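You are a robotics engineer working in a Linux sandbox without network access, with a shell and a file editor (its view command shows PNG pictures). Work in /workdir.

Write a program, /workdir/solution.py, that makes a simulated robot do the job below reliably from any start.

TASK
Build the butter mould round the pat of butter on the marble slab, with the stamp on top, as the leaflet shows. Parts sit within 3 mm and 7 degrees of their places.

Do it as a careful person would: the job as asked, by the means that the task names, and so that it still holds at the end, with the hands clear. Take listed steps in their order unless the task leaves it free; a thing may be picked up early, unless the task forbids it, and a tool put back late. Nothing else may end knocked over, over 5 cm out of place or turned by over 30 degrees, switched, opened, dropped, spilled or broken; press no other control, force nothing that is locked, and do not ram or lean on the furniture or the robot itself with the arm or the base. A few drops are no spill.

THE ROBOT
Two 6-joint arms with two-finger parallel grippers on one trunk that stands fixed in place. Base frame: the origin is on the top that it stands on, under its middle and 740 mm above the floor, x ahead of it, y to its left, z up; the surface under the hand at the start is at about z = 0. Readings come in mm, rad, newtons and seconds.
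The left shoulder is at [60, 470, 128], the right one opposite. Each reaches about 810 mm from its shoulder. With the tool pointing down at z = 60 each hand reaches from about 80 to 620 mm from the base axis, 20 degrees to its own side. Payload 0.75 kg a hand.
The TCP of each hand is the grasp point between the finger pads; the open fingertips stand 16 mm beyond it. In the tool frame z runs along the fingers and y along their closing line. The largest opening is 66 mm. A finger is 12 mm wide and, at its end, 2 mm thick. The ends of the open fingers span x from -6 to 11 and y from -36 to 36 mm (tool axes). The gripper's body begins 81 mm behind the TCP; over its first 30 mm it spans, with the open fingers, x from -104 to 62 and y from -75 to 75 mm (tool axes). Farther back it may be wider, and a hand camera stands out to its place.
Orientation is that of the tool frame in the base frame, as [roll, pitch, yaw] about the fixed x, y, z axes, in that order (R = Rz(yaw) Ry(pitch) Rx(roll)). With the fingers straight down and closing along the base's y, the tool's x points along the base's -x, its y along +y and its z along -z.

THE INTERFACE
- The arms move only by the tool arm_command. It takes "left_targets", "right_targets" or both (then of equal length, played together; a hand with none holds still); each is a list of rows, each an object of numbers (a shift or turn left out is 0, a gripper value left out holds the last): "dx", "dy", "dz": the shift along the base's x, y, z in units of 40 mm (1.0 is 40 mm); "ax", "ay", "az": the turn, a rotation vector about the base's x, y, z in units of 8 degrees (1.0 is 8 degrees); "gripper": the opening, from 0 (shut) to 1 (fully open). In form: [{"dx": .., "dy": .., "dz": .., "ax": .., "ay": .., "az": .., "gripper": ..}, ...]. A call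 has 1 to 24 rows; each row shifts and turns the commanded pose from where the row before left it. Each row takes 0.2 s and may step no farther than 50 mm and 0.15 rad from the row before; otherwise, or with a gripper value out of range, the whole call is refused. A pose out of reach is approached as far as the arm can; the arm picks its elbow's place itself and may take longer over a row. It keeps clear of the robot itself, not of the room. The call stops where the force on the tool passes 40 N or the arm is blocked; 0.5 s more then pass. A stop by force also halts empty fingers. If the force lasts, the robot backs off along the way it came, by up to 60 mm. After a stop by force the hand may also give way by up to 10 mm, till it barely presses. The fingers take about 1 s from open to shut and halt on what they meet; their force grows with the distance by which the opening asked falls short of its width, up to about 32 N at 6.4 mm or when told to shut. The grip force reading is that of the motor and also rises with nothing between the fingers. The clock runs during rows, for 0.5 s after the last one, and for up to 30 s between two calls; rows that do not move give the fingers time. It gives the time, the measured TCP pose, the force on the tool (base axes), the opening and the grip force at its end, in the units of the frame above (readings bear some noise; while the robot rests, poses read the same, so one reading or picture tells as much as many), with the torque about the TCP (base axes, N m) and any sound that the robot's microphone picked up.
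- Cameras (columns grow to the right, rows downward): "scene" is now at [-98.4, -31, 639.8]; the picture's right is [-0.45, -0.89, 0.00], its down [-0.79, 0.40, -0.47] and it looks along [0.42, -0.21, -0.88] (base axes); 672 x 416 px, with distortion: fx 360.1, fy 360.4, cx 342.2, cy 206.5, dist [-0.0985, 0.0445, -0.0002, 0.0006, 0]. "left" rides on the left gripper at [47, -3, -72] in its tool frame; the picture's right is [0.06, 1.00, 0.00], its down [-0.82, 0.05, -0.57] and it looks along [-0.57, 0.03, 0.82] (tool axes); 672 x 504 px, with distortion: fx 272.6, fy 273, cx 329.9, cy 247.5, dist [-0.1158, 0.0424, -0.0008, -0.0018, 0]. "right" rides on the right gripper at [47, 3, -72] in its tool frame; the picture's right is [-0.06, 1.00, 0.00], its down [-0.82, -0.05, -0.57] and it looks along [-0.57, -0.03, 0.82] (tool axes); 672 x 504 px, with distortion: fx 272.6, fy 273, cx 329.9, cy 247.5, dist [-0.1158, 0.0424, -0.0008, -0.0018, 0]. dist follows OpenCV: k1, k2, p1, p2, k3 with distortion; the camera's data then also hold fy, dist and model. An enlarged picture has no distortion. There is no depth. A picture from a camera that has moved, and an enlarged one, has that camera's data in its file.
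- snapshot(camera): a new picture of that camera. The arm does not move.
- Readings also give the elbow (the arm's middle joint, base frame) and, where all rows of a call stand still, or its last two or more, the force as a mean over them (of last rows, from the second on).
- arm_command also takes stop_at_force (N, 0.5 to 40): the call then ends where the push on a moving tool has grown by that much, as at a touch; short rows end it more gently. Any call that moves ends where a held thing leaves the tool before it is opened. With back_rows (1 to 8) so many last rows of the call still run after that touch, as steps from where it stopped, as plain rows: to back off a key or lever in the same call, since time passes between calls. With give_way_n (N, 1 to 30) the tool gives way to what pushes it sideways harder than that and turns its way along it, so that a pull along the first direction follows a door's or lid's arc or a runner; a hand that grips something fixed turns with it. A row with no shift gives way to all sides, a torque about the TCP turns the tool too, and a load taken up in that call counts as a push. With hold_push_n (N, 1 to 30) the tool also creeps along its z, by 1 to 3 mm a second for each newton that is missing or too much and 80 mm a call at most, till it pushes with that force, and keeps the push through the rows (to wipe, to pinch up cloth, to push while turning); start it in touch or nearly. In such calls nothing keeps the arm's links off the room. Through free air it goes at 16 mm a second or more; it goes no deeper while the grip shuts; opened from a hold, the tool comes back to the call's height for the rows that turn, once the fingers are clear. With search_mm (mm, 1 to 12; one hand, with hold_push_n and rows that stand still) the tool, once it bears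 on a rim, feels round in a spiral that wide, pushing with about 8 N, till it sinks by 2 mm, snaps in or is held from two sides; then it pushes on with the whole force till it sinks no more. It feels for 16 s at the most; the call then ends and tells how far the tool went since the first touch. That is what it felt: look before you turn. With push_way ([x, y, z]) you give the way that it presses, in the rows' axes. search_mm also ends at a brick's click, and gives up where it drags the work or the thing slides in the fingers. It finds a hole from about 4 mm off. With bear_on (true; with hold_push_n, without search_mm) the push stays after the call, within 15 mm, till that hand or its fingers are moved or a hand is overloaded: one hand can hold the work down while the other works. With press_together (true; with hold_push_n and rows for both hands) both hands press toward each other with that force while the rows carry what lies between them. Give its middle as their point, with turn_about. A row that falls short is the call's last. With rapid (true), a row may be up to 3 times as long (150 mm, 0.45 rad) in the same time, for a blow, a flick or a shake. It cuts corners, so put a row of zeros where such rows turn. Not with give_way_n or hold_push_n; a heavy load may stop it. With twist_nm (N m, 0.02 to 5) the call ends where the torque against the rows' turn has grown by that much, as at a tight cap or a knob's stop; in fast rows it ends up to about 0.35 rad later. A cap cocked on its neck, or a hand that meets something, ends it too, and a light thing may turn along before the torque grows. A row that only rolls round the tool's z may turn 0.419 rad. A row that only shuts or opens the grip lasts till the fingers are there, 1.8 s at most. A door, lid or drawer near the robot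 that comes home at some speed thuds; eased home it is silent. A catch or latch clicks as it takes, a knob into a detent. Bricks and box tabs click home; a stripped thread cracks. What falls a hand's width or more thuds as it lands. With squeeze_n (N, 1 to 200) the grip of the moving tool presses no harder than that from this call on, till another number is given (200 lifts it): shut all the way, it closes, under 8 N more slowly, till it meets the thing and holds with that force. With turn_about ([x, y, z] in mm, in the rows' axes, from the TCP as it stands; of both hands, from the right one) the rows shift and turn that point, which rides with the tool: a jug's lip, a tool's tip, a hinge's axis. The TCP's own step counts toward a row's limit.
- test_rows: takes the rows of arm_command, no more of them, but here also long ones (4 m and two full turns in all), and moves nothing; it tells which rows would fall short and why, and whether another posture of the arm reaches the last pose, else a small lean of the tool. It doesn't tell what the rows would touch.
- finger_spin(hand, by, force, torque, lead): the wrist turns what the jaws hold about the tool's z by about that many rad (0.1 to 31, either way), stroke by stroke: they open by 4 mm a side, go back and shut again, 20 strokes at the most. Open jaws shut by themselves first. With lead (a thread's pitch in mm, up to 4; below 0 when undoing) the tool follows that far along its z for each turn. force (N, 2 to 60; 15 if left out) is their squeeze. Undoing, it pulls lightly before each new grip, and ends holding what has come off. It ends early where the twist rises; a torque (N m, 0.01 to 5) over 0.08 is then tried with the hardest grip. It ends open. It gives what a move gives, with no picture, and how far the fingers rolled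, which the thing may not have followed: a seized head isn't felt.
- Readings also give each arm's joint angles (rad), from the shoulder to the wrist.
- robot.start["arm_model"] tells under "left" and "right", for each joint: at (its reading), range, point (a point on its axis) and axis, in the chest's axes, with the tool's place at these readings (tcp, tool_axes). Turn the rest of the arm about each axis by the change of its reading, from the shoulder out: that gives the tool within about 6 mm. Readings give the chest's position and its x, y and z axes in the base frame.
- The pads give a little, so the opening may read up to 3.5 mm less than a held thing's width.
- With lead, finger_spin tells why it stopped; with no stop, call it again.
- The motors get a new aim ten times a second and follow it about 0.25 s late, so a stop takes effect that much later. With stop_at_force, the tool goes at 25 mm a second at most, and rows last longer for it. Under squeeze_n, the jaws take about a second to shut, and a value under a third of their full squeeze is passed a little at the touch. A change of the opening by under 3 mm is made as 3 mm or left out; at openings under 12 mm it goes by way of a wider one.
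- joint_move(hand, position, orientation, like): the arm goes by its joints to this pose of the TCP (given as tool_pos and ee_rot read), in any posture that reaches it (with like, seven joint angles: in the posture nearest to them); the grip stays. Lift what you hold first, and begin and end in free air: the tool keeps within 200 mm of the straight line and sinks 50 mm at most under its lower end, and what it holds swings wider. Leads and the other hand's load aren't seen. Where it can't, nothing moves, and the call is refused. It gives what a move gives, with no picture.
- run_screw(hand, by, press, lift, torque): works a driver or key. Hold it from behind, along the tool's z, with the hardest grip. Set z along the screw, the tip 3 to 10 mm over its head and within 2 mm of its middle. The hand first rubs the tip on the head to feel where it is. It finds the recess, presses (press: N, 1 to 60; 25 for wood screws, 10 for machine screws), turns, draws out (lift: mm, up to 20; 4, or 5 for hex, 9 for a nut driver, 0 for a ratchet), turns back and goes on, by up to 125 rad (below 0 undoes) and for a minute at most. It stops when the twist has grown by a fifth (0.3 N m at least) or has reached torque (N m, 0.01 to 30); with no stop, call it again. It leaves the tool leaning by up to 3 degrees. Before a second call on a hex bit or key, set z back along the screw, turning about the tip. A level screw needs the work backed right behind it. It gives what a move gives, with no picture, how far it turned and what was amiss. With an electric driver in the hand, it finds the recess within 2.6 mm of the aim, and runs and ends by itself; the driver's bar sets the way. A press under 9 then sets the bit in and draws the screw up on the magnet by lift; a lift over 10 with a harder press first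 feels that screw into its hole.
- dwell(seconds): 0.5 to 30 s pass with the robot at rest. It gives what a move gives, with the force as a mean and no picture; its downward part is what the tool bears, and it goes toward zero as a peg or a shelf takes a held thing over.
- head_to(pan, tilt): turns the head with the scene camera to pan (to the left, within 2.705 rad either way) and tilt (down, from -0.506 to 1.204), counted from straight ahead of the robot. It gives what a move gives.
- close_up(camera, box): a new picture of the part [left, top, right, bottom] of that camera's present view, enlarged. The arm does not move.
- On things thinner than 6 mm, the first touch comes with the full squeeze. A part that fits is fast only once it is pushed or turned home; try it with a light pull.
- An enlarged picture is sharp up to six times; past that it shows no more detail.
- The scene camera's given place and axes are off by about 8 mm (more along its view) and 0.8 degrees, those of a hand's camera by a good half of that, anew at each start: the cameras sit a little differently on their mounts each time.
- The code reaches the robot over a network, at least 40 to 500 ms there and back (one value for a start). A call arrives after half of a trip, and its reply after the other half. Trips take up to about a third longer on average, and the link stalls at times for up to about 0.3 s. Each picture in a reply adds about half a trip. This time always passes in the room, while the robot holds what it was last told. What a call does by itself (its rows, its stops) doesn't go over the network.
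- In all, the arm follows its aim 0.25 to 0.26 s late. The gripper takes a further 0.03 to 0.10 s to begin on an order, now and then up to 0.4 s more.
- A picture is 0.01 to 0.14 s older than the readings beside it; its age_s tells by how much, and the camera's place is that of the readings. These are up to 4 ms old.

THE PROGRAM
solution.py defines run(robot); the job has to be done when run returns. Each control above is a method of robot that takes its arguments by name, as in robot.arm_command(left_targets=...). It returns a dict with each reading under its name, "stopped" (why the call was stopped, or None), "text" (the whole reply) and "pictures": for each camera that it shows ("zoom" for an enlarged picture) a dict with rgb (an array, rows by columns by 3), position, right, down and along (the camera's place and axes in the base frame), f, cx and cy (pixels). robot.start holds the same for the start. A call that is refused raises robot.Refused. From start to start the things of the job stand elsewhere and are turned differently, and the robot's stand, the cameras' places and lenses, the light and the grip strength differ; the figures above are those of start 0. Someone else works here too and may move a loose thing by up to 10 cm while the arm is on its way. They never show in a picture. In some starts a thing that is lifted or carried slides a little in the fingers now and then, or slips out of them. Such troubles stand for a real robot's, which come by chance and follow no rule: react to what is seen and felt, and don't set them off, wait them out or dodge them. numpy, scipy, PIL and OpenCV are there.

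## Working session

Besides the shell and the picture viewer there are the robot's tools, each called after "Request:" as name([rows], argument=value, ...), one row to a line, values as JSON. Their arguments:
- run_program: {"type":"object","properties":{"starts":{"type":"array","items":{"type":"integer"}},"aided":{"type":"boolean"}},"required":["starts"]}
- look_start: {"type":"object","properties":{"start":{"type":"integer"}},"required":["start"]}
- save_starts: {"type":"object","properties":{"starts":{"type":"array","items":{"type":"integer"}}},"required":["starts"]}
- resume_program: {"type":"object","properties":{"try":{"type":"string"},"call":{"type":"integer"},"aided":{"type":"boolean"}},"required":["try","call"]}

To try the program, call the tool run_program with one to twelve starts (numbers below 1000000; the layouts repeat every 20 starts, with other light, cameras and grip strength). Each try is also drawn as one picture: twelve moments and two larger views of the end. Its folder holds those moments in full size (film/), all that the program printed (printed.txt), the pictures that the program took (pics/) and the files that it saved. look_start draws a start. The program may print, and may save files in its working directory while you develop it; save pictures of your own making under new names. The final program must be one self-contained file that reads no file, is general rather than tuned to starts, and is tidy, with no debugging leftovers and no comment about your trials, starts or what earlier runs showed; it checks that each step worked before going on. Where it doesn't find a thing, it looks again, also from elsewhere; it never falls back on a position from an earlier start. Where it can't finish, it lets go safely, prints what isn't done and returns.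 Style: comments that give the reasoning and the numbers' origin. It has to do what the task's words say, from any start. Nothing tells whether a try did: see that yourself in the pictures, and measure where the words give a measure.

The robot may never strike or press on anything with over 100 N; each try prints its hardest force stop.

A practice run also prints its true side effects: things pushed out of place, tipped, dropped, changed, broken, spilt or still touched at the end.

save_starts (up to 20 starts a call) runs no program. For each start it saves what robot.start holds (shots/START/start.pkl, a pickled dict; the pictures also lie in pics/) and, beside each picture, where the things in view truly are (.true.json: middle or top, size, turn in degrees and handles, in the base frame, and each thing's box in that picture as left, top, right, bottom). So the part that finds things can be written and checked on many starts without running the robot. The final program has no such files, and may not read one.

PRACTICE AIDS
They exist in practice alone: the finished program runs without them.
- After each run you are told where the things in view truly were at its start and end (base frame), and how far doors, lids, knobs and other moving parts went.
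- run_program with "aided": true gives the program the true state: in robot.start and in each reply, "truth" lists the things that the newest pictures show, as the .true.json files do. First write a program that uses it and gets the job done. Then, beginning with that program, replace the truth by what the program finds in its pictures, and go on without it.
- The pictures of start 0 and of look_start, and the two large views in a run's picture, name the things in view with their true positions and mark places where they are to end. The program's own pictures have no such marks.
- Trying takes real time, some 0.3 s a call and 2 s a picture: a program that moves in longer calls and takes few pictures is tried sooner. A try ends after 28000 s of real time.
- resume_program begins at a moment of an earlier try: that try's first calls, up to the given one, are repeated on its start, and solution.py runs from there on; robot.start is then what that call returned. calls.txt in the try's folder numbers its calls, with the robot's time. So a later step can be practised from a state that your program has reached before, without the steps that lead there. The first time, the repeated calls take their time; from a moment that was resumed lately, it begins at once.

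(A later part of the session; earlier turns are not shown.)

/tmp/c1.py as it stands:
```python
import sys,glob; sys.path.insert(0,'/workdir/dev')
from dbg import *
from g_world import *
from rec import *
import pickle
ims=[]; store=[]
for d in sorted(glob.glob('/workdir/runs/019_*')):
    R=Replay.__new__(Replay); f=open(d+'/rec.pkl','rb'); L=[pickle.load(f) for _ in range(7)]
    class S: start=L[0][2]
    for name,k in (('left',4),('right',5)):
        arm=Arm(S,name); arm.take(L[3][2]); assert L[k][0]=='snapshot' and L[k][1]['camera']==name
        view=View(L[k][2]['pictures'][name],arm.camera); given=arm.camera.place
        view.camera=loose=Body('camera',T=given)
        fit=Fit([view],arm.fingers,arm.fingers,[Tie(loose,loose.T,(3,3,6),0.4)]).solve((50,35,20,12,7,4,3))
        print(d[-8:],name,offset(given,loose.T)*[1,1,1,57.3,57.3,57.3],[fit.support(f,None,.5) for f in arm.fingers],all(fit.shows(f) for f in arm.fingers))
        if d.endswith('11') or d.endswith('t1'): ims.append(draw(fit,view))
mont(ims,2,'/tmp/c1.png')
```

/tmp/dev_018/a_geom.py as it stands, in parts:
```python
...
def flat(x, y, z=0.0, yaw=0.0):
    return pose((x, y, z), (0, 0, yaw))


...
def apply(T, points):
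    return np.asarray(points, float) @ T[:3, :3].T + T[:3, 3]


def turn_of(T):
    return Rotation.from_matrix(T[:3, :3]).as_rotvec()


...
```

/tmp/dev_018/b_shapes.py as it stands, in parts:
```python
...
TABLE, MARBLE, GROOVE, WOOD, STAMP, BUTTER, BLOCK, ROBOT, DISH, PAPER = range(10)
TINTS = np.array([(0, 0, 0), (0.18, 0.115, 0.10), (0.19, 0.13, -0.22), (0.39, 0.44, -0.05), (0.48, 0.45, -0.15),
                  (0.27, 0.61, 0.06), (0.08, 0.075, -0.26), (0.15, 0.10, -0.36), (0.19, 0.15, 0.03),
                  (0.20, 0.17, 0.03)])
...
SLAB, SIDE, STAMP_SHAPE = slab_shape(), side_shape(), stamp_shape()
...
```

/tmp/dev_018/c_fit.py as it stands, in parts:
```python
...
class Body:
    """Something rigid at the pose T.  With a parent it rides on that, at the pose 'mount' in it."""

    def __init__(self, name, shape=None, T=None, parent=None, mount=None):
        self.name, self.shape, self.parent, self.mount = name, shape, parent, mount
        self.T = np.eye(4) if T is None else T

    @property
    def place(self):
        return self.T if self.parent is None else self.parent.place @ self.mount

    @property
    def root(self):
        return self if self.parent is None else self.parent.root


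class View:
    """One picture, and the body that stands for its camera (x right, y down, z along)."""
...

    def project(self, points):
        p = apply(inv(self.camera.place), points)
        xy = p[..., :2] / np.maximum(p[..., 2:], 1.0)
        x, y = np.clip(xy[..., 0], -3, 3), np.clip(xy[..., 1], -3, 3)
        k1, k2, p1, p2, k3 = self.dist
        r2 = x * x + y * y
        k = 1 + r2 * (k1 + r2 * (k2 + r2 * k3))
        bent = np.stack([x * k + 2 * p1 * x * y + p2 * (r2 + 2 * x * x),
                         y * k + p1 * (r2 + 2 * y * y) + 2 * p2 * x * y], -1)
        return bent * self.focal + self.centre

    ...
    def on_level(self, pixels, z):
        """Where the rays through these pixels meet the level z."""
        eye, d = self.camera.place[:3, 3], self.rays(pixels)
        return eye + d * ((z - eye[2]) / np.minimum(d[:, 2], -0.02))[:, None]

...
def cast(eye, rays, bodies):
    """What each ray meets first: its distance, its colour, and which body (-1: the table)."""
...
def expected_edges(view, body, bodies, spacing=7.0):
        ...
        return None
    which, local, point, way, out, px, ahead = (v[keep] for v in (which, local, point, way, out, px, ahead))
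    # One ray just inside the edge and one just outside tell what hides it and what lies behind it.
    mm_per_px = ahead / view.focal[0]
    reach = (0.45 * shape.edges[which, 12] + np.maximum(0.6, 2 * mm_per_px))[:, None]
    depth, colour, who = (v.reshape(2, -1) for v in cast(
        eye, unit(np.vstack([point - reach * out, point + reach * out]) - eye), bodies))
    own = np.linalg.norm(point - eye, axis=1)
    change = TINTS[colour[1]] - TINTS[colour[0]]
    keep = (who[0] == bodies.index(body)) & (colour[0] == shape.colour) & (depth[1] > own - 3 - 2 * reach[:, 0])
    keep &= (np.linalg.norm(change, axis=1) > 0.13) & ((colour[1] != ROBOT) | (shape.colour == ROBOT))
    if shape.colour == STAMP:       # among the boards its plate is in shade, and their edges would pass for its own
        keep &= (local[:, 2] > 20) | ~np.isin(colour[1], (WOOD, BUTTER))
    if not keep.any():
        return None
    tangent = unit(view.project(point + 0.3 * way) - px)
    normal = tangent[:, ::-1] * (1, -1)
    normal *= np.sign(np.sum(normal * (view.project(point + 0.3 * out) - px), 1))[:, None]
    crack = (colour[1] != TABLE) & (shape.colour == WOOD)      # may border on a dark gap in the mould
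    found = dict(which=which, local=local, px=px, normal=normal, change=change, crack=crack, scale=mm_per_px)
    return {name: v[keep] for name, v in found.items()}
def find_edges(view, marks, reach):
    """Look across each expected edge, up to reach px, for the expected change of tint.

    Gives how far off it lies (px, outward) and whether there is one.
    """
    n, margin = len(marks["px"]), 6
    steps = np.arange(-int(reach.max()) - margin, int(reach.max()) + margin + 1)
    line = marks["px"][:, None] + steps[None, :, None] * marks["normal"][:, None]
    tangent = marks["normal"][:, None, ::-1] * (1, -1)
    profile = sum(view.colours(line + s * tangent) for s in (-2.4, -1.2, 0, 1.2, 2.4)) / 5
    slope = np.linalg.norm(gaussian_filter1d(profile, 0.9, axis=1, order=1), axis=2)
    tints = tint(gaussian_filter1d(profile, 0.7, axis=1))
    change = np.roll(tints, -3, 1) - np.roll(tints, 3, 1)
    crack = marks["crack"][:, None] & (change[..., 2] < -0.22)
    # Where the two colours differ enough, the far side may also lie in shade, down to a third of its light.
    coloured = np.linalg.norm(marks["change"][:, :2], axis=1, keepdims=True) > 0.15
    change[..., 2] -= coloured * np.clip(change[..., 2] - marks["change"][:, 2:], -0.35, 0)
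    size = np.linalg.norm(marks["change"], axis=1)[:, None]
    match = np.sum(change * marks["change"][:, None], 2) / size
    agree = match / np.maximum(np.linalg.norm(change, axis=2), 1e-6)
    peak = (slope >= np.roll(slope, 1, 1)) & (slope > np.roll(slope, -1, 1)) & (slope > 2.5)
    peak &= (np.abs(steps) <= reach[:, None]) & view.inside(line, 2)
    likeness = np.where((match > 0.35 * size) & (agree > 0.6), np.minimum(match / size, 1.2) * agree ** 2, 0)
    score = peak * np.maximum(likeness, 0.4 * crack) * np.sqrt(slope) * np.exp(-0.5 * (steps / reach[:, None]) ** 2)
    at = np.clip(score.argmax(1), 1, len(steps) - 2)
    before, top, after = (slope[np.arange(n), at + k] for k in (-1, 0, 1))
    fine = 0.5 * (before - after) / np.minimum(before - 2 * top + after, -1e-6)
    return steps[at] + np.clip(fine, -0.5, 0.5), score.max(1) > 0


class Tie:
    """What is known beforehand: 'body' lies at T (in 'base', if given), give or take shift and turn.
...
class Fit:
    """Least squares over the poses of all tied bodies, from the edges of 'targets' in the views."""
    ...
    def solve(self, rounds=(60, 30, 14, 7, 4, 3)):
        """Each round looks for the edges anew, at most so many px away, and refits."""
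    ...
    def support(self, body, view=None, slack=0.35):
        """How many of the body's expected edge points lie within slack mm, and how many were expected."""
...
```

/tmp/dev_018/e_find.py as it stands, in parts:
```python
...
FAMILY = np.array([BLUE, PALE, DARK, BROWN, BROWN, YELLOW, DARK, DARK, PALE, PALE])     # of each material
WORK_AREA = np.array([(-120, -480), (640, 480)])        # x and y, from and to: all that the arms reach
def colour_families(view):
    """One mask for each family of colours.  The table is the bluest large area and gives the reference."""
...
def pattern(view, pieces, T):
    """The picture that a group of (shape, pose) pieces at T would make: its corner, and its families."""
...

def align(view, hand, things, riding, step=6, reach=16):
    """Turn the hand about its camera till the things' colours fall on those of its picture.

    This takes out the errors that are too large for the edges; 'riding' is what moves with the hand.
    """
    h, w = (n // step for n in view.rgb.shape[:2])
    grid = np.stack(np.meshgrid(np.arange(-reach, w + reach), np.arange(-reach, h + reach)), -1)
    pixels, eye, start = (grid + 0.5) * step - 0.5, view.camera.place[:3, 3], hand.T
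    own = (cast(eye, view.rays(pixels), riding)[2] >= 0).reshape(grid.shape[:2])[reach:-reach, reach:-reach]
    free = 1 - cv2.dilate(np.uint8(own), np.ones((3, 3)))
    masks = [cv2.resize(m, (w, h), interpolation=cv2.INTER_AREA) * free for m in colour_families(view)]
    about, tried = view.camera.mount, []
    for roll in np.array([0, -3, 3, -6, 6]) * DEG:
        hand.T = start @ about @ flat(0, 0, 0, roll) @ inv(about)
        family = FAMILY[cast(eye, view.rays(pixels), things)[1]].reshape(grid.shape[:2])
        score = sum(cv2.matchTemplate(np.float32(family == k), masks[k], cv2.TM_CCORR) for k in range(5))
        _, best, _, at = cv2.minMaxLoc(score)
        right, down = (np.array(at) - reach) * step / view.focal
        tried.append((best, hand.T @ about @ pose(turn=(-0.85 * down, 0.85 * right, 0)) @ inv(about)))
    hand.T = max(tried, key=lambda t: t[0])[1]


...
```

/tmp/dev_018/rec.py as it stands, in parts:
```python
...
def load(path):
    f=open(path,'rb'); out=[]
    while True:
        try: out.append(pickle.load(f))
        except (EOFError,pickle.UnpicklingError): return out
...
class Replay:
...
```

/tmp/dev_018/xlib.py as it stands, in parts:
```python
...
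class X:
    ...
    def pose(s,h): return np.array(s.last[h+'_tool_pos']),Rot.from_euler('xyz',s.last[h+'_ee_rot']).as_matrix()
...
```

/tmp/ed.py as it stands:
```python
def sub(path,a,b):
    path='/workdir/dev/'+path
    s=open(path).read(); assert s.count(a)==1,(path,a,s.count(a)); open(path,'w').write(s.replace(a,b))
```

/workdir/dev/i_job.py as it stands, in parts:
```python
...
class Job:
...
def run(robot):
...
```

```bash
cd /workdir; ls runs/019_start3/film | tail -4; python3 - <<'E'
import sys; sys.path.insert(0,'/workdir/dev')
from rec import load
import cv2,numpy as np
ims=[]
for s in (3,6):
    L=load(f'/workdir/runs/019_start{s}/rec.pkl')
    i=next(i for i,(n,k,r) in enumerate(L) if r.get('stopped'))
    print(L[i][2]['text'][:900])
    z=[r['pictures'] for n,k,r in L[i:] if n in('snapshot','close_up')]
    ims.append(np.hstack([z[0]['scene']['rgb'],z[1]['zoom']['rgb'],z[2]['zoom']['rgb']]))
    print([t for t in L[i+6][2].get('truth',[]) if 'side' in t['name']])
cv2.imwrite('/tmp/a.png',np.vstack(ims)[...,::-1])
E
```

```text
08_453s.png
09_480s.png
10_526s.png
11_538s.png
t: 204.2
left_tool_pos: [287.2, 408.3, 238.0]
left_ee_rot: [3.117, 0.003, 2.861]
left_force: [-0.2, -0.2, -0.2]
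left_wrist_torque: [0.03, -0.02, 0.01]
left_width: 57.1
left_grip_force: 0.1
left_joint angles: [0.286, -0.41, 0.0, 1.944, -0.024, 1.606, 0.003]
left_elbow: [-1.9, 488.0, 426.9]
right_tool_pos: [322.0, -57.6, 158.8]
right_ee_rot: [3.13, 0.012, -3.086]
right_force: [-1.6, -2.8, 0.0]
right_wrist_torque: [0.08, -0.12, 0.01]
right_width: 0.0
right_grip_force: 26.0
right_joint angles: [1.005, 0.456, 0.0, 1.157, -0.002, 1.511, 0.948]
right_elbow: [158.9, -313.0, 371.1]
right joints allow a turn about the tool's z of: [2.094, -4.014]
chest position: [0.1, -0.1, 127.9]
chest axes: [[1.0, 0.0, 0.0], [0.0, 1.0, 0.0], [0.0, 0.0, 1.0]]
head pan, tilt: [0.0, 1.082]
stopped in row 11 (right hand): the held thing left the tool; the commanded pose is now the measured one
[{'name': 'long mould side', 'centre': [326.0, -31.0, 28.0], 'size': [128.0, 11.0, 62.0], 'yaw': -3.0, 'tilt': 90, 'foot_top_z': [20.0, 36.0]}, {'name': 'long mould side', 'centre': [189.0, 9.0, 45.0], 'size': [128.0, 11.0, 62.0], 'yaw': -84.0, 'tilt': 0, 'foot_top_z': [14.0, 76.0]}]
t: 146.9
left_tool_pos: [291.6, 400.9, 236.0]
left_ee_rot: [-3.126, 0.018, 2.901]
left_force: [-0.1, 0.5, -0.1]
left_wrist_torque: [0.02, 0.02, -0.02]
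left_width: 57.3
left_grip_force: 0.0
left_joint angles: [0.278, -0.4, 0.0, 1.943, 0.016, 1.581, 0.037]
left_elbow: [1.0, 486.9, 428.0]
right_tool_pos: [253.2, 0.7, 138.0]
right_ee_rot: [3.116, -0.049, -1.337]
right_force: [1.9, 6.1, 1.5]
right_wrist_torque: [-0.15, 0.03, -0.02]
right_width: 0.0
right_grip_force: 25.4
right_joint angles: [1.183, 0.606, 0.0, 0.977, -0.007, 1.613, -0.62]
right_elbow: [143.1, -267.2, 340.9]
right joints allow a turn about the tool's z of: [3.665, -2.443]
chest position: [0.0, -0.0, 128.1]
chest axes: [[1.0, 0.0, 0.0], [0.0, 1.0, 0.0], [0.0, 0.0, 1.0]]
head pan, tilt: [0.0, 1.08]
stopped in row 9 (right hand): the held thing left the tool; the commanded pose is now the measured one
[{'name': 'long mould side', 'centre': [177.0, -14.0, 45.0], 'size': [128.0, 11.0, 62.0], 'yaw': -80.0, 'tilt': 0, 'foot_top_z': [14.0, 76.0]}, {'name': 'long mould side', 'centre': [245.0, 0.0, 55.0], 'size': [128.0, 11.0, 62.0], 'yaw': 97.0, 'tilt': 0, 'foot_top_z': [24.0, 86.0]}]
```

View /tmp/a.png

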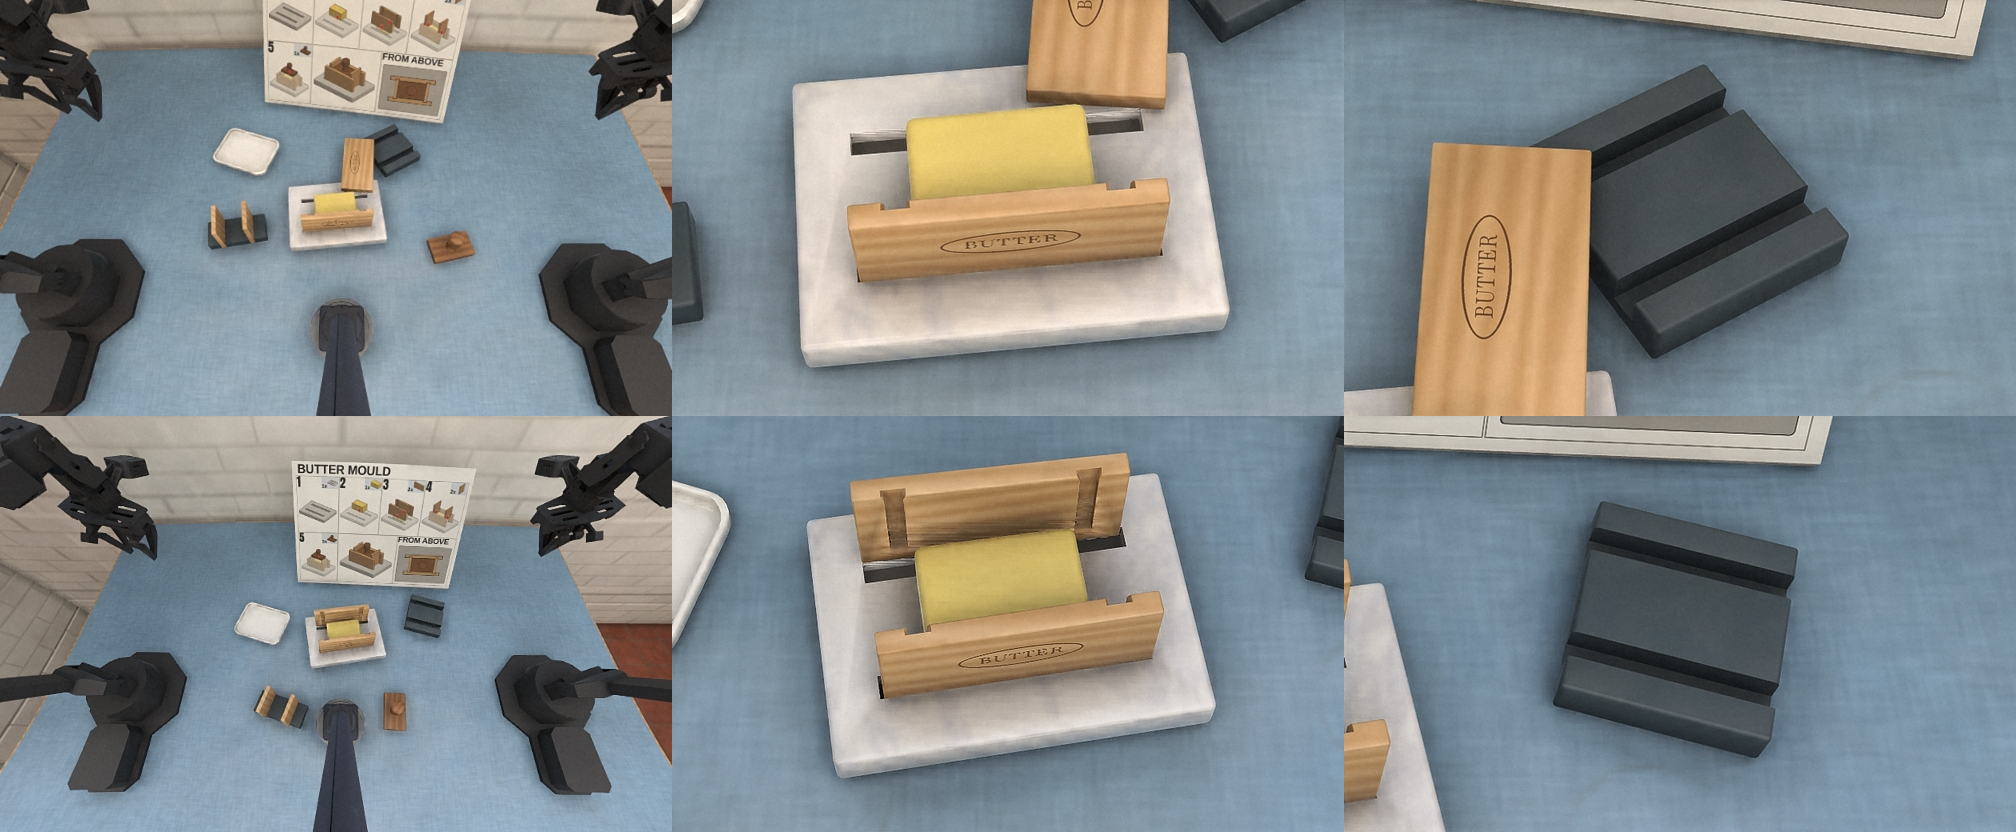

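```bash
cd /workdir; cp -r dev /tmp/dev_019; cat > /tmp/e2.py <<'E'
import sys; sys.path.insert(0,'/tmp')
from ed import sub
# brightness only for the fingers
sub('c_fit.py','''    change = TINTS[colour[1]] - TINTS[colour[0]]
''','''    change = TINTS[colour[1]] - TINTS[colour[0]]
    if shape.colour == ROBOT:       # a finger is darker than whatever lies behind it, of whatever colour
        change[:, :2] = 0
''')
sub('c_fit.py','''    crack = marks["crack"][:, None] & (change[..., 2] < -0.22)
''','''    change[..., :2] *= marks["change"][:, :2].any()
    crack = marks["crack"][:, None] & (change[..., 2] < -0.22)
''')
sub('c_fit.py','''    if shape.colour == STAMP:       # among the boards its plate is in shade, and their edges would pass for its own
''','''    if shape.colour == STAMP and body.held:     # on its way in, the boards' edges would pass for its plate's
''')
sub('c_fit.py','''    """Something rigid at the pose T.  With a parent it rides on that, at the pose 'mount' in it."""
''','''    """Something rigid at the pose T.  With a parent it rides on that, at the pose 'mount' in it."""

    held = False
''')
sub('c_fit.py','''    def project(self, points):''','''    def shrunk(self, step):
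        """The same view with fewer pixels, by this factor each way."""
        h, w = (n // step for n in self.rgb.shape[:2])
        rgb = cv2.resize(self.rgb[:h * step, :w * step], (w, h), interpolation=cv2.INTER_AREA)
        (f, fy), (cx, cy) = self.focal / step, (self.centre + 0.5) / step - 0.5
        return View(dict(rgb=rgb, f=f, fy=fy, cx=cx, cy=cy, dist=self.dist), self.camera)

    def project(self, points):''')
sub('e_find.py','''def align(view,''','''def unexplained(view, family, bodies):
    """For each pixel, how it speaks for a missing part of this colour being there.

    It is 1 where the colour shows and no known thing accounts for it, and -1 where it doesn't show;
    less than that where a tall thing might hide the part.
    """
    h, w = view.rgb.shape[:2]
    eye, rays = view.camera.place[:3, 3], view.rays(np.stack(np.meshgrid(np.arange(w), np.arange(h)), -1))
    depth, colour, _ = cast(eye, rays, bodies)
    met = eye + rays * depth[:, None]
    counts = (FAMILY[colour] != family) & (colour != PAPER)
    counts &= np.all((met[:, :2] > WORK_AREA[0]) & (met[:, :2] < WORK_AREA[1]), 1)
    shows = colour_families(view)[family].ravel() > 0
    return np.float32(counts * np.where(shows, 1, np.where(met[:, 2] > 26, -0.3, -1))).reshape(h, w)


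def stray_spots(view, shape, bodies):
    """Where the view shows most of a part's colour that no known thing accounts for; up to three places."""
    evidence = np.float32(unexplained(view, FAMILY[shape.colour], bodies) > 0)
    evidence = cv2.morphologyEx(evidence, cv2.MORPH_OPEN, np.ones((3, 3)))
    spots, px_per_mm = [], view.focal[0] / view.camera.place[2, 3]
    for _ in range(3):
        _, most, _, at = cv2.minMaxLoc(cv2.GaussianBlur(evidence, (0, 0), 20 * px_per_mm))
        if most > 0.1:
            spots.append(view.on_level([at], 20)[0])
            cv2.circle(evidence, at, int(shape.radius * px_per_mm), 0, -1)
    return spots


def stray_poses(view, shape, bodies, spot):
    """The poses, with their merits, in which a part near this spot could make the outline that shows.

    Its silhouettes in all attitudes, 15 degrees apart, are laid over the picture; the best are then
    fitted by their edges, which also gives the distance.
    """
    small = view.shrunk(3)
    evidence, found = np.pad(unexplained(small, FAMILY[shape.colour], bodies), 60), []
    half = np.arange(-90, 90, 15) * DEG
    for angles in itertools.product(2 * np.r_[half, half + 7.5 * DEG] if shape is STAMP_SHAPE else half, half, half):
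        T = pose(turn=Rotation.from_euler("xyz", angles).as_rotvec()) @ pose(-shape.middle)
        height = 8 - apply(T, shape.corners)[:, 2].min()
        T = flat(*spot[:2], height) @ T
        corner, canvas = pattern(small, [(shape, np.eye(4))], T)
        if np.all(canvas.shape < np.array(evidence.shape)):
            _, score, _, at = cv2.minMaxLoc(cv2.matchTemplate(evidence, np.float32(canvas != 255), cv2.TM_CCORR))
            there = small.on_level([small.project([*spot[:2], height]) + at - 60 - corner], height)[0]
            found.append((score, flat(*there[:2] - spot[:2]) @ T))
    poses = []
    for _, T in sorted(found, key=lambda c: -c[0])[:40]:
        body = Body("stray", shape, T)
        tie = Tie(body, T, (8, 8, 20), 10, about=pose(shape.middle) @ inv(pose(turn=turn_of(T))))
        good, total = Fit([view], [body], bodies + [body], [tie]).solve((30, 22, 15, 10, 6, 4, 3)).support(body)
        poses.append((good - 0.5 * (total - good), body.T))
    return poses


def align(view,''')
E
python3 /tmp/e2.py; cat > /tmp/snap.py <<'E'
"""replay a run and pickle the Job at a call; or load such a pickle"""
import sys,pickle,os; sys.path.insert(0,'/workdir/dev')
import i_job
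from i_job import *
from rec import *
def consts():
    out={}
    for k,v in vars(i_job).items():
        if k.isupper() and k!='DEBUG' and not isinstance(v,(int,float)):
            out[k]=v
            if isinstance(v,dict): out.update({f'{k}.{i}':x for i,x in enumerate(v.values())})
    return out
def save(obj,path,robot):
    ids={id(v):k for k,v in consts().items()}; ids[id(robot)]='robot'
    class P(pickle.Pickler):
        def persistent_id(s,o): return ids.get(id(o))
    P(open(path,'wb')).dump(obj)
def restore(path,robot=None):
    c=consts(); c['robot']=robot
    class U(pickle.Unpickler):
        def persistent_load(s,k): return c[k]
    return U(open(path,'rb')).load()
def replay(run,stop=None,out='/tmp/rep'):
    os.makedirs(out,exist_ok=True); DEBUG.out=out; DEBUG.f=None; DEBUG.save=False
    R=DEBUG.robot=Replay(f'/workdir/runs/{run}/rec.pkl',stop); jobs=[]; init=Job.__init__
    def hook(s,r): init(s,r); jobs.append(s)
    Job.__init__=hook
    try: i_job.run(R)
    except End as e: print(run,e)
    Job.__init__=init
    return jobs[0],R
if __name__=='__main__':
    j,R=replay(sys.argv[1],int(sys.argv[2]),'/tmp/rep_'+sys.argv[1]); save(j.world,f'/tmp/snap_{sys.argv[1]}_{sys.argv[2]}.pkl',R)
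E
cd /tmp; (sed 's#/workdir/dev#/tmp/dev_019#' snap.py > snap19.py; python3 snap19.py 019_start3 130 & python3 snap19.py 019_start6 118; wait); python3 /tmp/c1.py | cut -c1-120
```

```text
Looking again: the right arm stopped: stopped in row 9 (right hand): the held thing left the tool; the commanded pose is now the measured one
019_start6 end of record
Looking again: the right arm stopped: stopped in row 11 (right hand): the held thing left the tool; the commanded pose is now the measured one
019_start3 end of record
9_start0 left [-3.13  1.09  0.94 -0.26  0.16  0.31] [(51, 52), (52, 52)] True
9_start0 right [ 5.88 -4.   -0.56  0.44  0.17  0.12] [(53, 53), (43, 50)] True
9_start1 left [ 0.55  3.26  4.14 -0.08  0.71  0.32] [(55, 57), (52, 52)] True
9_start1 right [-0.29 -0.19  1.07 -0.27 -0.03  0.26] [(52, 52), (49, 52)] True
_start11 left [-2.86  2.18  3.98 -0.2  -0.16 -0.03] [(54, 55), (55, 55)] True
_start11 right [-4.82  1.76  2.6  -0.25 -0.21  0.1 ] [(52, 52), (53, 55)] True
_start13 left [ 0.74 -2.83 -6.33 -0.04 -0.33 -0.34] [(47, 47), (46, 46)] True
_start13 right [ 1.03  6.7  -3.09 -0.21  0.36 -0.11] [(47, 47), (38, 47)] True
_start14 left [ 1.04  4.29 -7.28 -0.11  0.38 -0.08] [(45, 46), (44, 44)] True
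_start14 right [ 0.11  4.23  4.13 -0.49  0.05  0.58] [(53, 53), (53, 54)] True
9_start2 left [-0.49  0.06  8.85  0.21  0.63  0.07] [(62, 62), (59, 59)] True
9_start2 right [-0.88  1.17 -5.06  0.22 -0.18  0.69] [(46, 46), (46, 47)] True
9_start3 left [ 3.67 -0.06 10.63  0.25  0.46 -0.06] [(64, 65), (59, 59)] True
9_start3 right [ 3.99 -4.69 13.62 -0.1  -0.04 -0.33] [(65, 65), (65, 70)] True
9_start4 left [-2.27 -1.31 -4.02  0.1  -0.04  0.03] [(49, 49), (48, 48)] True
9_start4 right [ 0.93 -0.68 -5.07 -0.03 -0.44 -0.22] [(46, 46), (47, 47)] True
9_start5 left [-3.82  2.74 -0.89  0.24  0.15 -0.08] [(50, 50), (50, 50)] True
9_start5 right [ 1.27 -1.95 -0.31  0.15  0.03  0.13] [(52, 52), (51, 51)] True
9_start6 left [-3.07 -1.09  0.1   0.22  0.18  0.39] [(51, 52), (52, 52)] True
9_start6 right [-0.28  1.94 -5.21 -0.1   0.41 -0.22] [(46, 46), (46, 47)] True
9_start7 left [-3.38 -4.87  0.3   0.03 -0.25  0.12] [(51, 52), (53, 53)] True
9_start7 right [-0.5  -2.57  0.25  0.14 -0.59 -0.11] [(51, 51), (51, 53)] True
9_start9 left [ 0.37 -0.24  5.28  0.26 -0.36  0.15] [(57, 58), (56, 56)] True
9_start9 right [ 1.7  -0.28 -5.54  0.25 -0.4  -0.34] [(46, 46), (35, 47)] True
```

```bash
cd /workdir; ls; ls dev; wc -l dev/*.py; cat solution.py; cat dev/a_geom.py dev/b_shapes.py
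```

```text
dev
pics
runs
shots
solution.py
start0
__pycache__
a_geom.py
b_shapes.py
c_fit.py
calib.py
d_kin.py
dbg.py
devbug.py
e_find.py
f_arm.py
g_world.py
h_plan.py
i_job.py
mont.py
rec.py
xlib.py
    68 dev/a_geom.py
   161 dev/b_shapes.py
   304 dev/c_fit.py
    63 dev/calib.py
    44 dev/d_kin.py
    34 dev/dbg.py
    28 dev/devbug.py
   167 dev/e_find.py
   191 dev/f_arm.py
   253 dev/g_world.py
   177 dev/h_plan.py
   386 dev/i_job.py
     8 dev/mont.py
    29 dev/rec.py
    38 dev/xlib.py
  1951 total
import sys; sys.path.insert(0,'/workdir/dev')
import i_job
from i_job import DEBUG
from rec import Rec
import time
def run(robot):
    t0=time.time()
    robot=DEBUG.robot=Rec(robot)
    i_job.run(robot)
    print(time.time()-t0)
import itertools
from collections import namedtuple

import cv2
import numpy as np
from scipy.ndimage import gaussian_filter1d
from scipy.spatial import ConvexHull
from scipy.spatial.transform import Rotation

# ======================================================================
# Poses: 4 x 4 matrices, in mm and rad
# ======================================================================
DEG = np.pi / 180


def pose(shift=(0, 0, 0), turn=(0, 0, 0)):
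    """A pose from a place and a rotation vector."""
    T = np.eye(4)
    T[:3, :3] = Rotation.from_rotvec(turn).as_matrix()
    T[:3, 3] = shift
    return T


def flat(x, y, z=0.0, yaw=0.0):
    return pose((x, y, z), (0, 0, yaw))


def inv(T):
    out = np.eye(4)
    out[:3, :3] = T[:3, :3].T
    out[:3, 3] = -T[:3, :3].T @ T[:3, 3]
    return out


def apply(T, points):
    return np.asarray(points, float) @ T[:3, :3].T + T[:3, 3]


def turn_of(T):
    return Rotation.from_matrix(T[:3, :3]).as_rotvec()


def yaw_of(T):
    return np.arctan2(T[1, 0], T[0, 0])


def offset(A, B):
    """B as seen from A: shift and rotation vector, in A's axes."""
    D = inv(A) @ B
    return np.r_[D[:3, 3], turn_of(D)]


def raised(T, dz):
    return flat(0, 0, dz) @ T


def blend(A, B, s):
    """The pose a fraction s along the straight way from A to B."""
    d = offset(A, B)
    return A @ pose(d[:3] * s, d[3:] * s)


def unit(v):
    return v / np.maximum(np.linalg.norm(v, axis=-1, keepdims=True), 1e-9)


def wrap(angle):
    return (angle + np.pi) % (2 * np.pi) - np.pi
from a_geom import *
# ======================================================================
# The shapes of the things and of the hand
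# ======================================================================
# Each material's tint (see tint()) less the table's, so that a camera's cast and brightness cancel.
TABLE, MARBLE, GROOVE, WOOD, STAMP, BUTTER, BLOCK, ROBOT, DISH, PAPER = range(10)
TINTS = np.array([(0, 0, 0), (0.18, 0.115, 0.10), (0.19, 0.13, -0.22), (0.39, 0.44, -0.05), (0.48, 0.45, -0.15),
                  (0.27, 0.61, 0.06), (0.08, 0.075, -0.26), (0.15, 0.10, -0.36), (0.19, 0.15, 0.03),
                  (0.20, 0.17, 0.03)])


class Solid:
    """A convex piece of a shape: it hides what lies behind it, and the hand must keep off it."""

    def __init__(self, corners, colour):
        self.corners = np.array(corners, float)
        self.colour = colour
        hull = ConvexHull(self.corners)
        self.planes = np.unique(hull.equations.round(6), axis=0)
        # Points at most 7 mm apart along its edges, which are where two unlike faces meet.
        ridges = {tuple(sorted(np.delete(hull.simplices[f], k))) for f, row in enumerate(hull.neighbors)
                  for k, g in enumerate(row) if not np.allclose(hull.equations[f], hull.equations[g], atol=1e-6)}
        self.wire = np.vstack([np.linspace(a, b, int(np.linalg.norm(b - a) / 7) + 2)
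                               for a, b in self.corners[sorted(ridges)]])


def box(xs, ys, zs, colour):
    return Solid(list(itertools.product(xs, ys, zs)), colour)


def prism(rings, colour, sides=12):
    """A round solid about z through the given (radius, height) rings."""
    a = np.arange(sides) * 2 * np.pi / sides
    return Solid([(r * np.cos(t), r * np.sin(t), z) for r, z in rings for t in a], colour)


def edge(a, b, n1, n2, radius=0.0, marked=False):
    """A straight edge from a to b between faces with outward normals n1 and n2.

    It is rounded by radius.  A plain edge shows only as an outline; a marked one divides two
    colours and so shows from everywhere.
    """
    return np.r_[a, b, n1, n2, radius, marked]


def box_edges(xs, ys, zs, radius):
    limits, eye, out = np.array([xs, ys, zs], float), np.eye(3), []
    for k in range(3):
        i, j = (k + 1) % 3, (k + 2) % 3
        for si, sj in itertools.product((0, 1), repeat=2):
            corner = limits[i, si] * eye[i] + limits[j, sj] * eye[j]
            out.append(edge(corner + (limits[k, 0] + radius + 0.5) * eye[k],
                            corner + (limits[k, 1] - radius - 0.5) * eye[k],
                            (2 * si - 1) * eye[i], (2 * sj - 1) * eye[j], radius))
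    return out


class Shape:
    def __init__(self, solids, edges=(), colour=ROBOT):
        self.solids, self.colour = solids, colour
        self.edges = np.array(edges, float).reshape(-1, 14)
        self.corners = np.vstack([s.corners for s in solids])
        self.planes = np.vstack([s.planes for s in solids])
        self.firsts = np.cumsum([0] + [len(s.planes) for s in solids[:-1]])
        self.wire = np.unique(np.vstack([s.wire for s in solids]).round(3), axis=0)
        self.middle = (self.corners.min(0) + self.corners.max(0)) / 2
        self.radius = np.linalg.norm(self.corners - self.middle, axis=1).max()


def span(length):
    return -length / 2, length / 2


def plain_shape(size, radius, colour):
    limits = span(size[0]), span(size[1]), (0, size[2])
    return Shape([box(*limits, colour)], box_edges(*limits, radius), colour)


def slab_shape(length=180, width=130, top=24, radius=3.0, g_len=130, g_wide=11.6, g_y=30.5):
    solids = [box(span(length), span(width), (0, top), MARBLE)]
    # The lower edges fade into their shadow, and a groove's outer wall may gleam: leave those out.
    edges = [e for e in box_edges(span(length), span(width), (0, top), radius) if e[5] > 0]
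    x = g_len / 2
    for y in (-g_y, g_y):
        solids.append(box((-x, x), (y - g_wide / 2, y + g_wide / 2), (top - 0.3, top + 0.02), GROOVE))
        for s in (-1, 1):
            rim = y + s * g_wide / 2
            edges.append(edge((1 - x, rim, top), (x - 1, rim, top), (0, 0, 1), (0, -s, 0), 0, s * y < 0))
            edges.append(edge((s * x, y - 4.5, top), (s * x, y + 4.5, top), (0, 0, 1), (-s, 0, 0), 0, True))
    return Shape(solids, edges, MARBLE)


def side_shape(length=128, thick=11, top=62, radius=1.0, n_x=45, n_wide=11.6, n_deep=4):
    """The notches are in the +y face."""
    xs, ys, zs = span(length), span(thick), (0, top)
    floor, a, b = thick / 2 - n_deep, n_x - n_wide / 2, n_x + n_wide / 2
    solids = [box(xs, (ys[0], floor), zs, WOOD)]
    solids += [box(part, (floor, ys[1]), zs, WOOD) for part in ((xs[0], -b), (-a, a), (b, xs[1]))]
    return Shape(solids, box_edges(xs, ys, zs, radius), WOOD)


def stamp_shape(length=80, width=48, plate=12, radius=1.5, knob=13.5, neck=7.5, chin=36, top=56, crown=4.0):
    limits = span(length), span(width), (0, plate)
    solids = [box(*limits, STAMP), prism([(neck, plate), (neck, chin)], STAMP),
              prism([(knob - 3, chin), (knob, chin + 3), (knob, top - crown), (knob - crown, top)], STAMP)]
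    edges = box_edges(*limits, radius)
    for angle in np.arange(0, 360, 24) * DEG:       # the knob's rounded rim, in short straight pieces
        out, along = pose(turn=(0, 0, angle))[:3, :2].T
        middle = knob * out + (0, 0, top)
        edges.append(edge(middle - 2 * along, middle + 2 * along, out, (0, 0, 1), crown))
    return Shape(solids, edges, STAMP)


def finger_shape(side, near=8.25, far=-1.42, tip=15.6, y_in=-0.1, y_out=2.45,
                 knee_x=20.2, knee_y=23.8, root_x=-26.7, root_y=6.4):
    """One finger, from the middle of its own side of the opening; side is the sign of its y."""
    m = np.array([1, side, 1])
    blade = [(x, y, tip) for x in (far, near) for y in (y_in, y_out)]
    blade += [(knee_x, 5.2, -40), (knee_x, knee_y, -40), (root_x, root_y, -60), (root_x, 28, -60)]
    solids = [Solid(np.array(blade) * m, ROBOT),
              box((-26, 25), (5 * side, 29 * side), (-81, -44), ROBOT)]
    edges = []
    for a, b, out in (((near, y_out, tip), (knee_x, knee_y, -40), (1, 1, 0.6)),
                      ((far, y_in, tip), (root_x, root_y, -60), (-0.2, -1, 0)),
                      ((near, y_in, tip), (far, y_in, tip), (0, -1, 0))):
        a, b = np.array(a) * m, np.array(b) * m
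        edges.append(edge(a + 0.06 * (b - a), a + 0.8 * (b - a), unit(np.array(out) * m), unit(np.array(out) * m), 0, True))
    return Shape(solids, edges, ROBOT)


def palm_shape():
    return Shape([box((-28, 30), span(146), (-112, -72), ROBOT),
                  box((-38, 36), span(64), (-225, -112), ROBOT),
                  box((34, 62), span(22), (-92, -68), ROBOT),
                  box((-104, -52), span(46), (-125, -76), ROBOT),
                  box((-56, -28), span(30), (-128, -104), ROBOT)])


def post_shape():
    """The robot's own mast: a foot at the origin, and a pole that leans back to the head."""
    pole = [(x + dx, dy, z) for x, z in ((-4, 95), (-140, 560)) for dx in span(36) for dy in span(36)]
    return Shape([prism([(47, 0), (47, 45)], ROBOT), box(span(58), span(58), (45, 105), ROBOT), Solid(pole, ROBOT)])


def leaflet_shape():
    """A card 420 x 300 mm that leans back on its prop; its face looks along -y."""
    corners = [(x, y, z) for x in span(420) for y, z in ((-96.5, 0), (96.5, 0), (44.5, 265))]
    edges = [edge((-205, -96.5, 0), (205, -96.5, 0), (0, -0.88, 0.47), (0, -1, 0), 0, True)]
    edges += [edge((s * 210, -94, 5), (s * 210, -49.5, 88), (0, -0.88, 0.47), (s, 0, 0), 0, True) for s in (-1, 1)]
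    return Shape([Solid(corners, PAPER)], edges, PAPER)


SLAB, SIDE, STAMP_SHAPE = slab_shape(), side_shape(), stamp_shape()
END = plain_shape((8, 56.4, 66), 1.0, WOOD)
PAT = plain_shape((75.8, 44.9, 35.9), 4.0, BUTTER)
SIDE_BLOCK, END_BLOCK = plain_shape((90, 100, 20), 2.0, BLOCK), plain_shape((110, 50, 20), 2.0, BLOCK)
DISH_SHAPE = Shape([box(span(125), span(95), (0, 4), DISH)]
                   + [box((s * 57, s * 62.5), span(80), (0, 12), DISH) for s in (-1, 1)]
                   + [box(span(110), (s * 42, s * 47.5), (0, 12), DISH) for s in (-1, 1)])
PALM, POST, LEAFLET = palm_shape(), post_shape(), leaflet_shape()
FINGERS = {side: finger_shape(side) for side in (-1, 1)}
```

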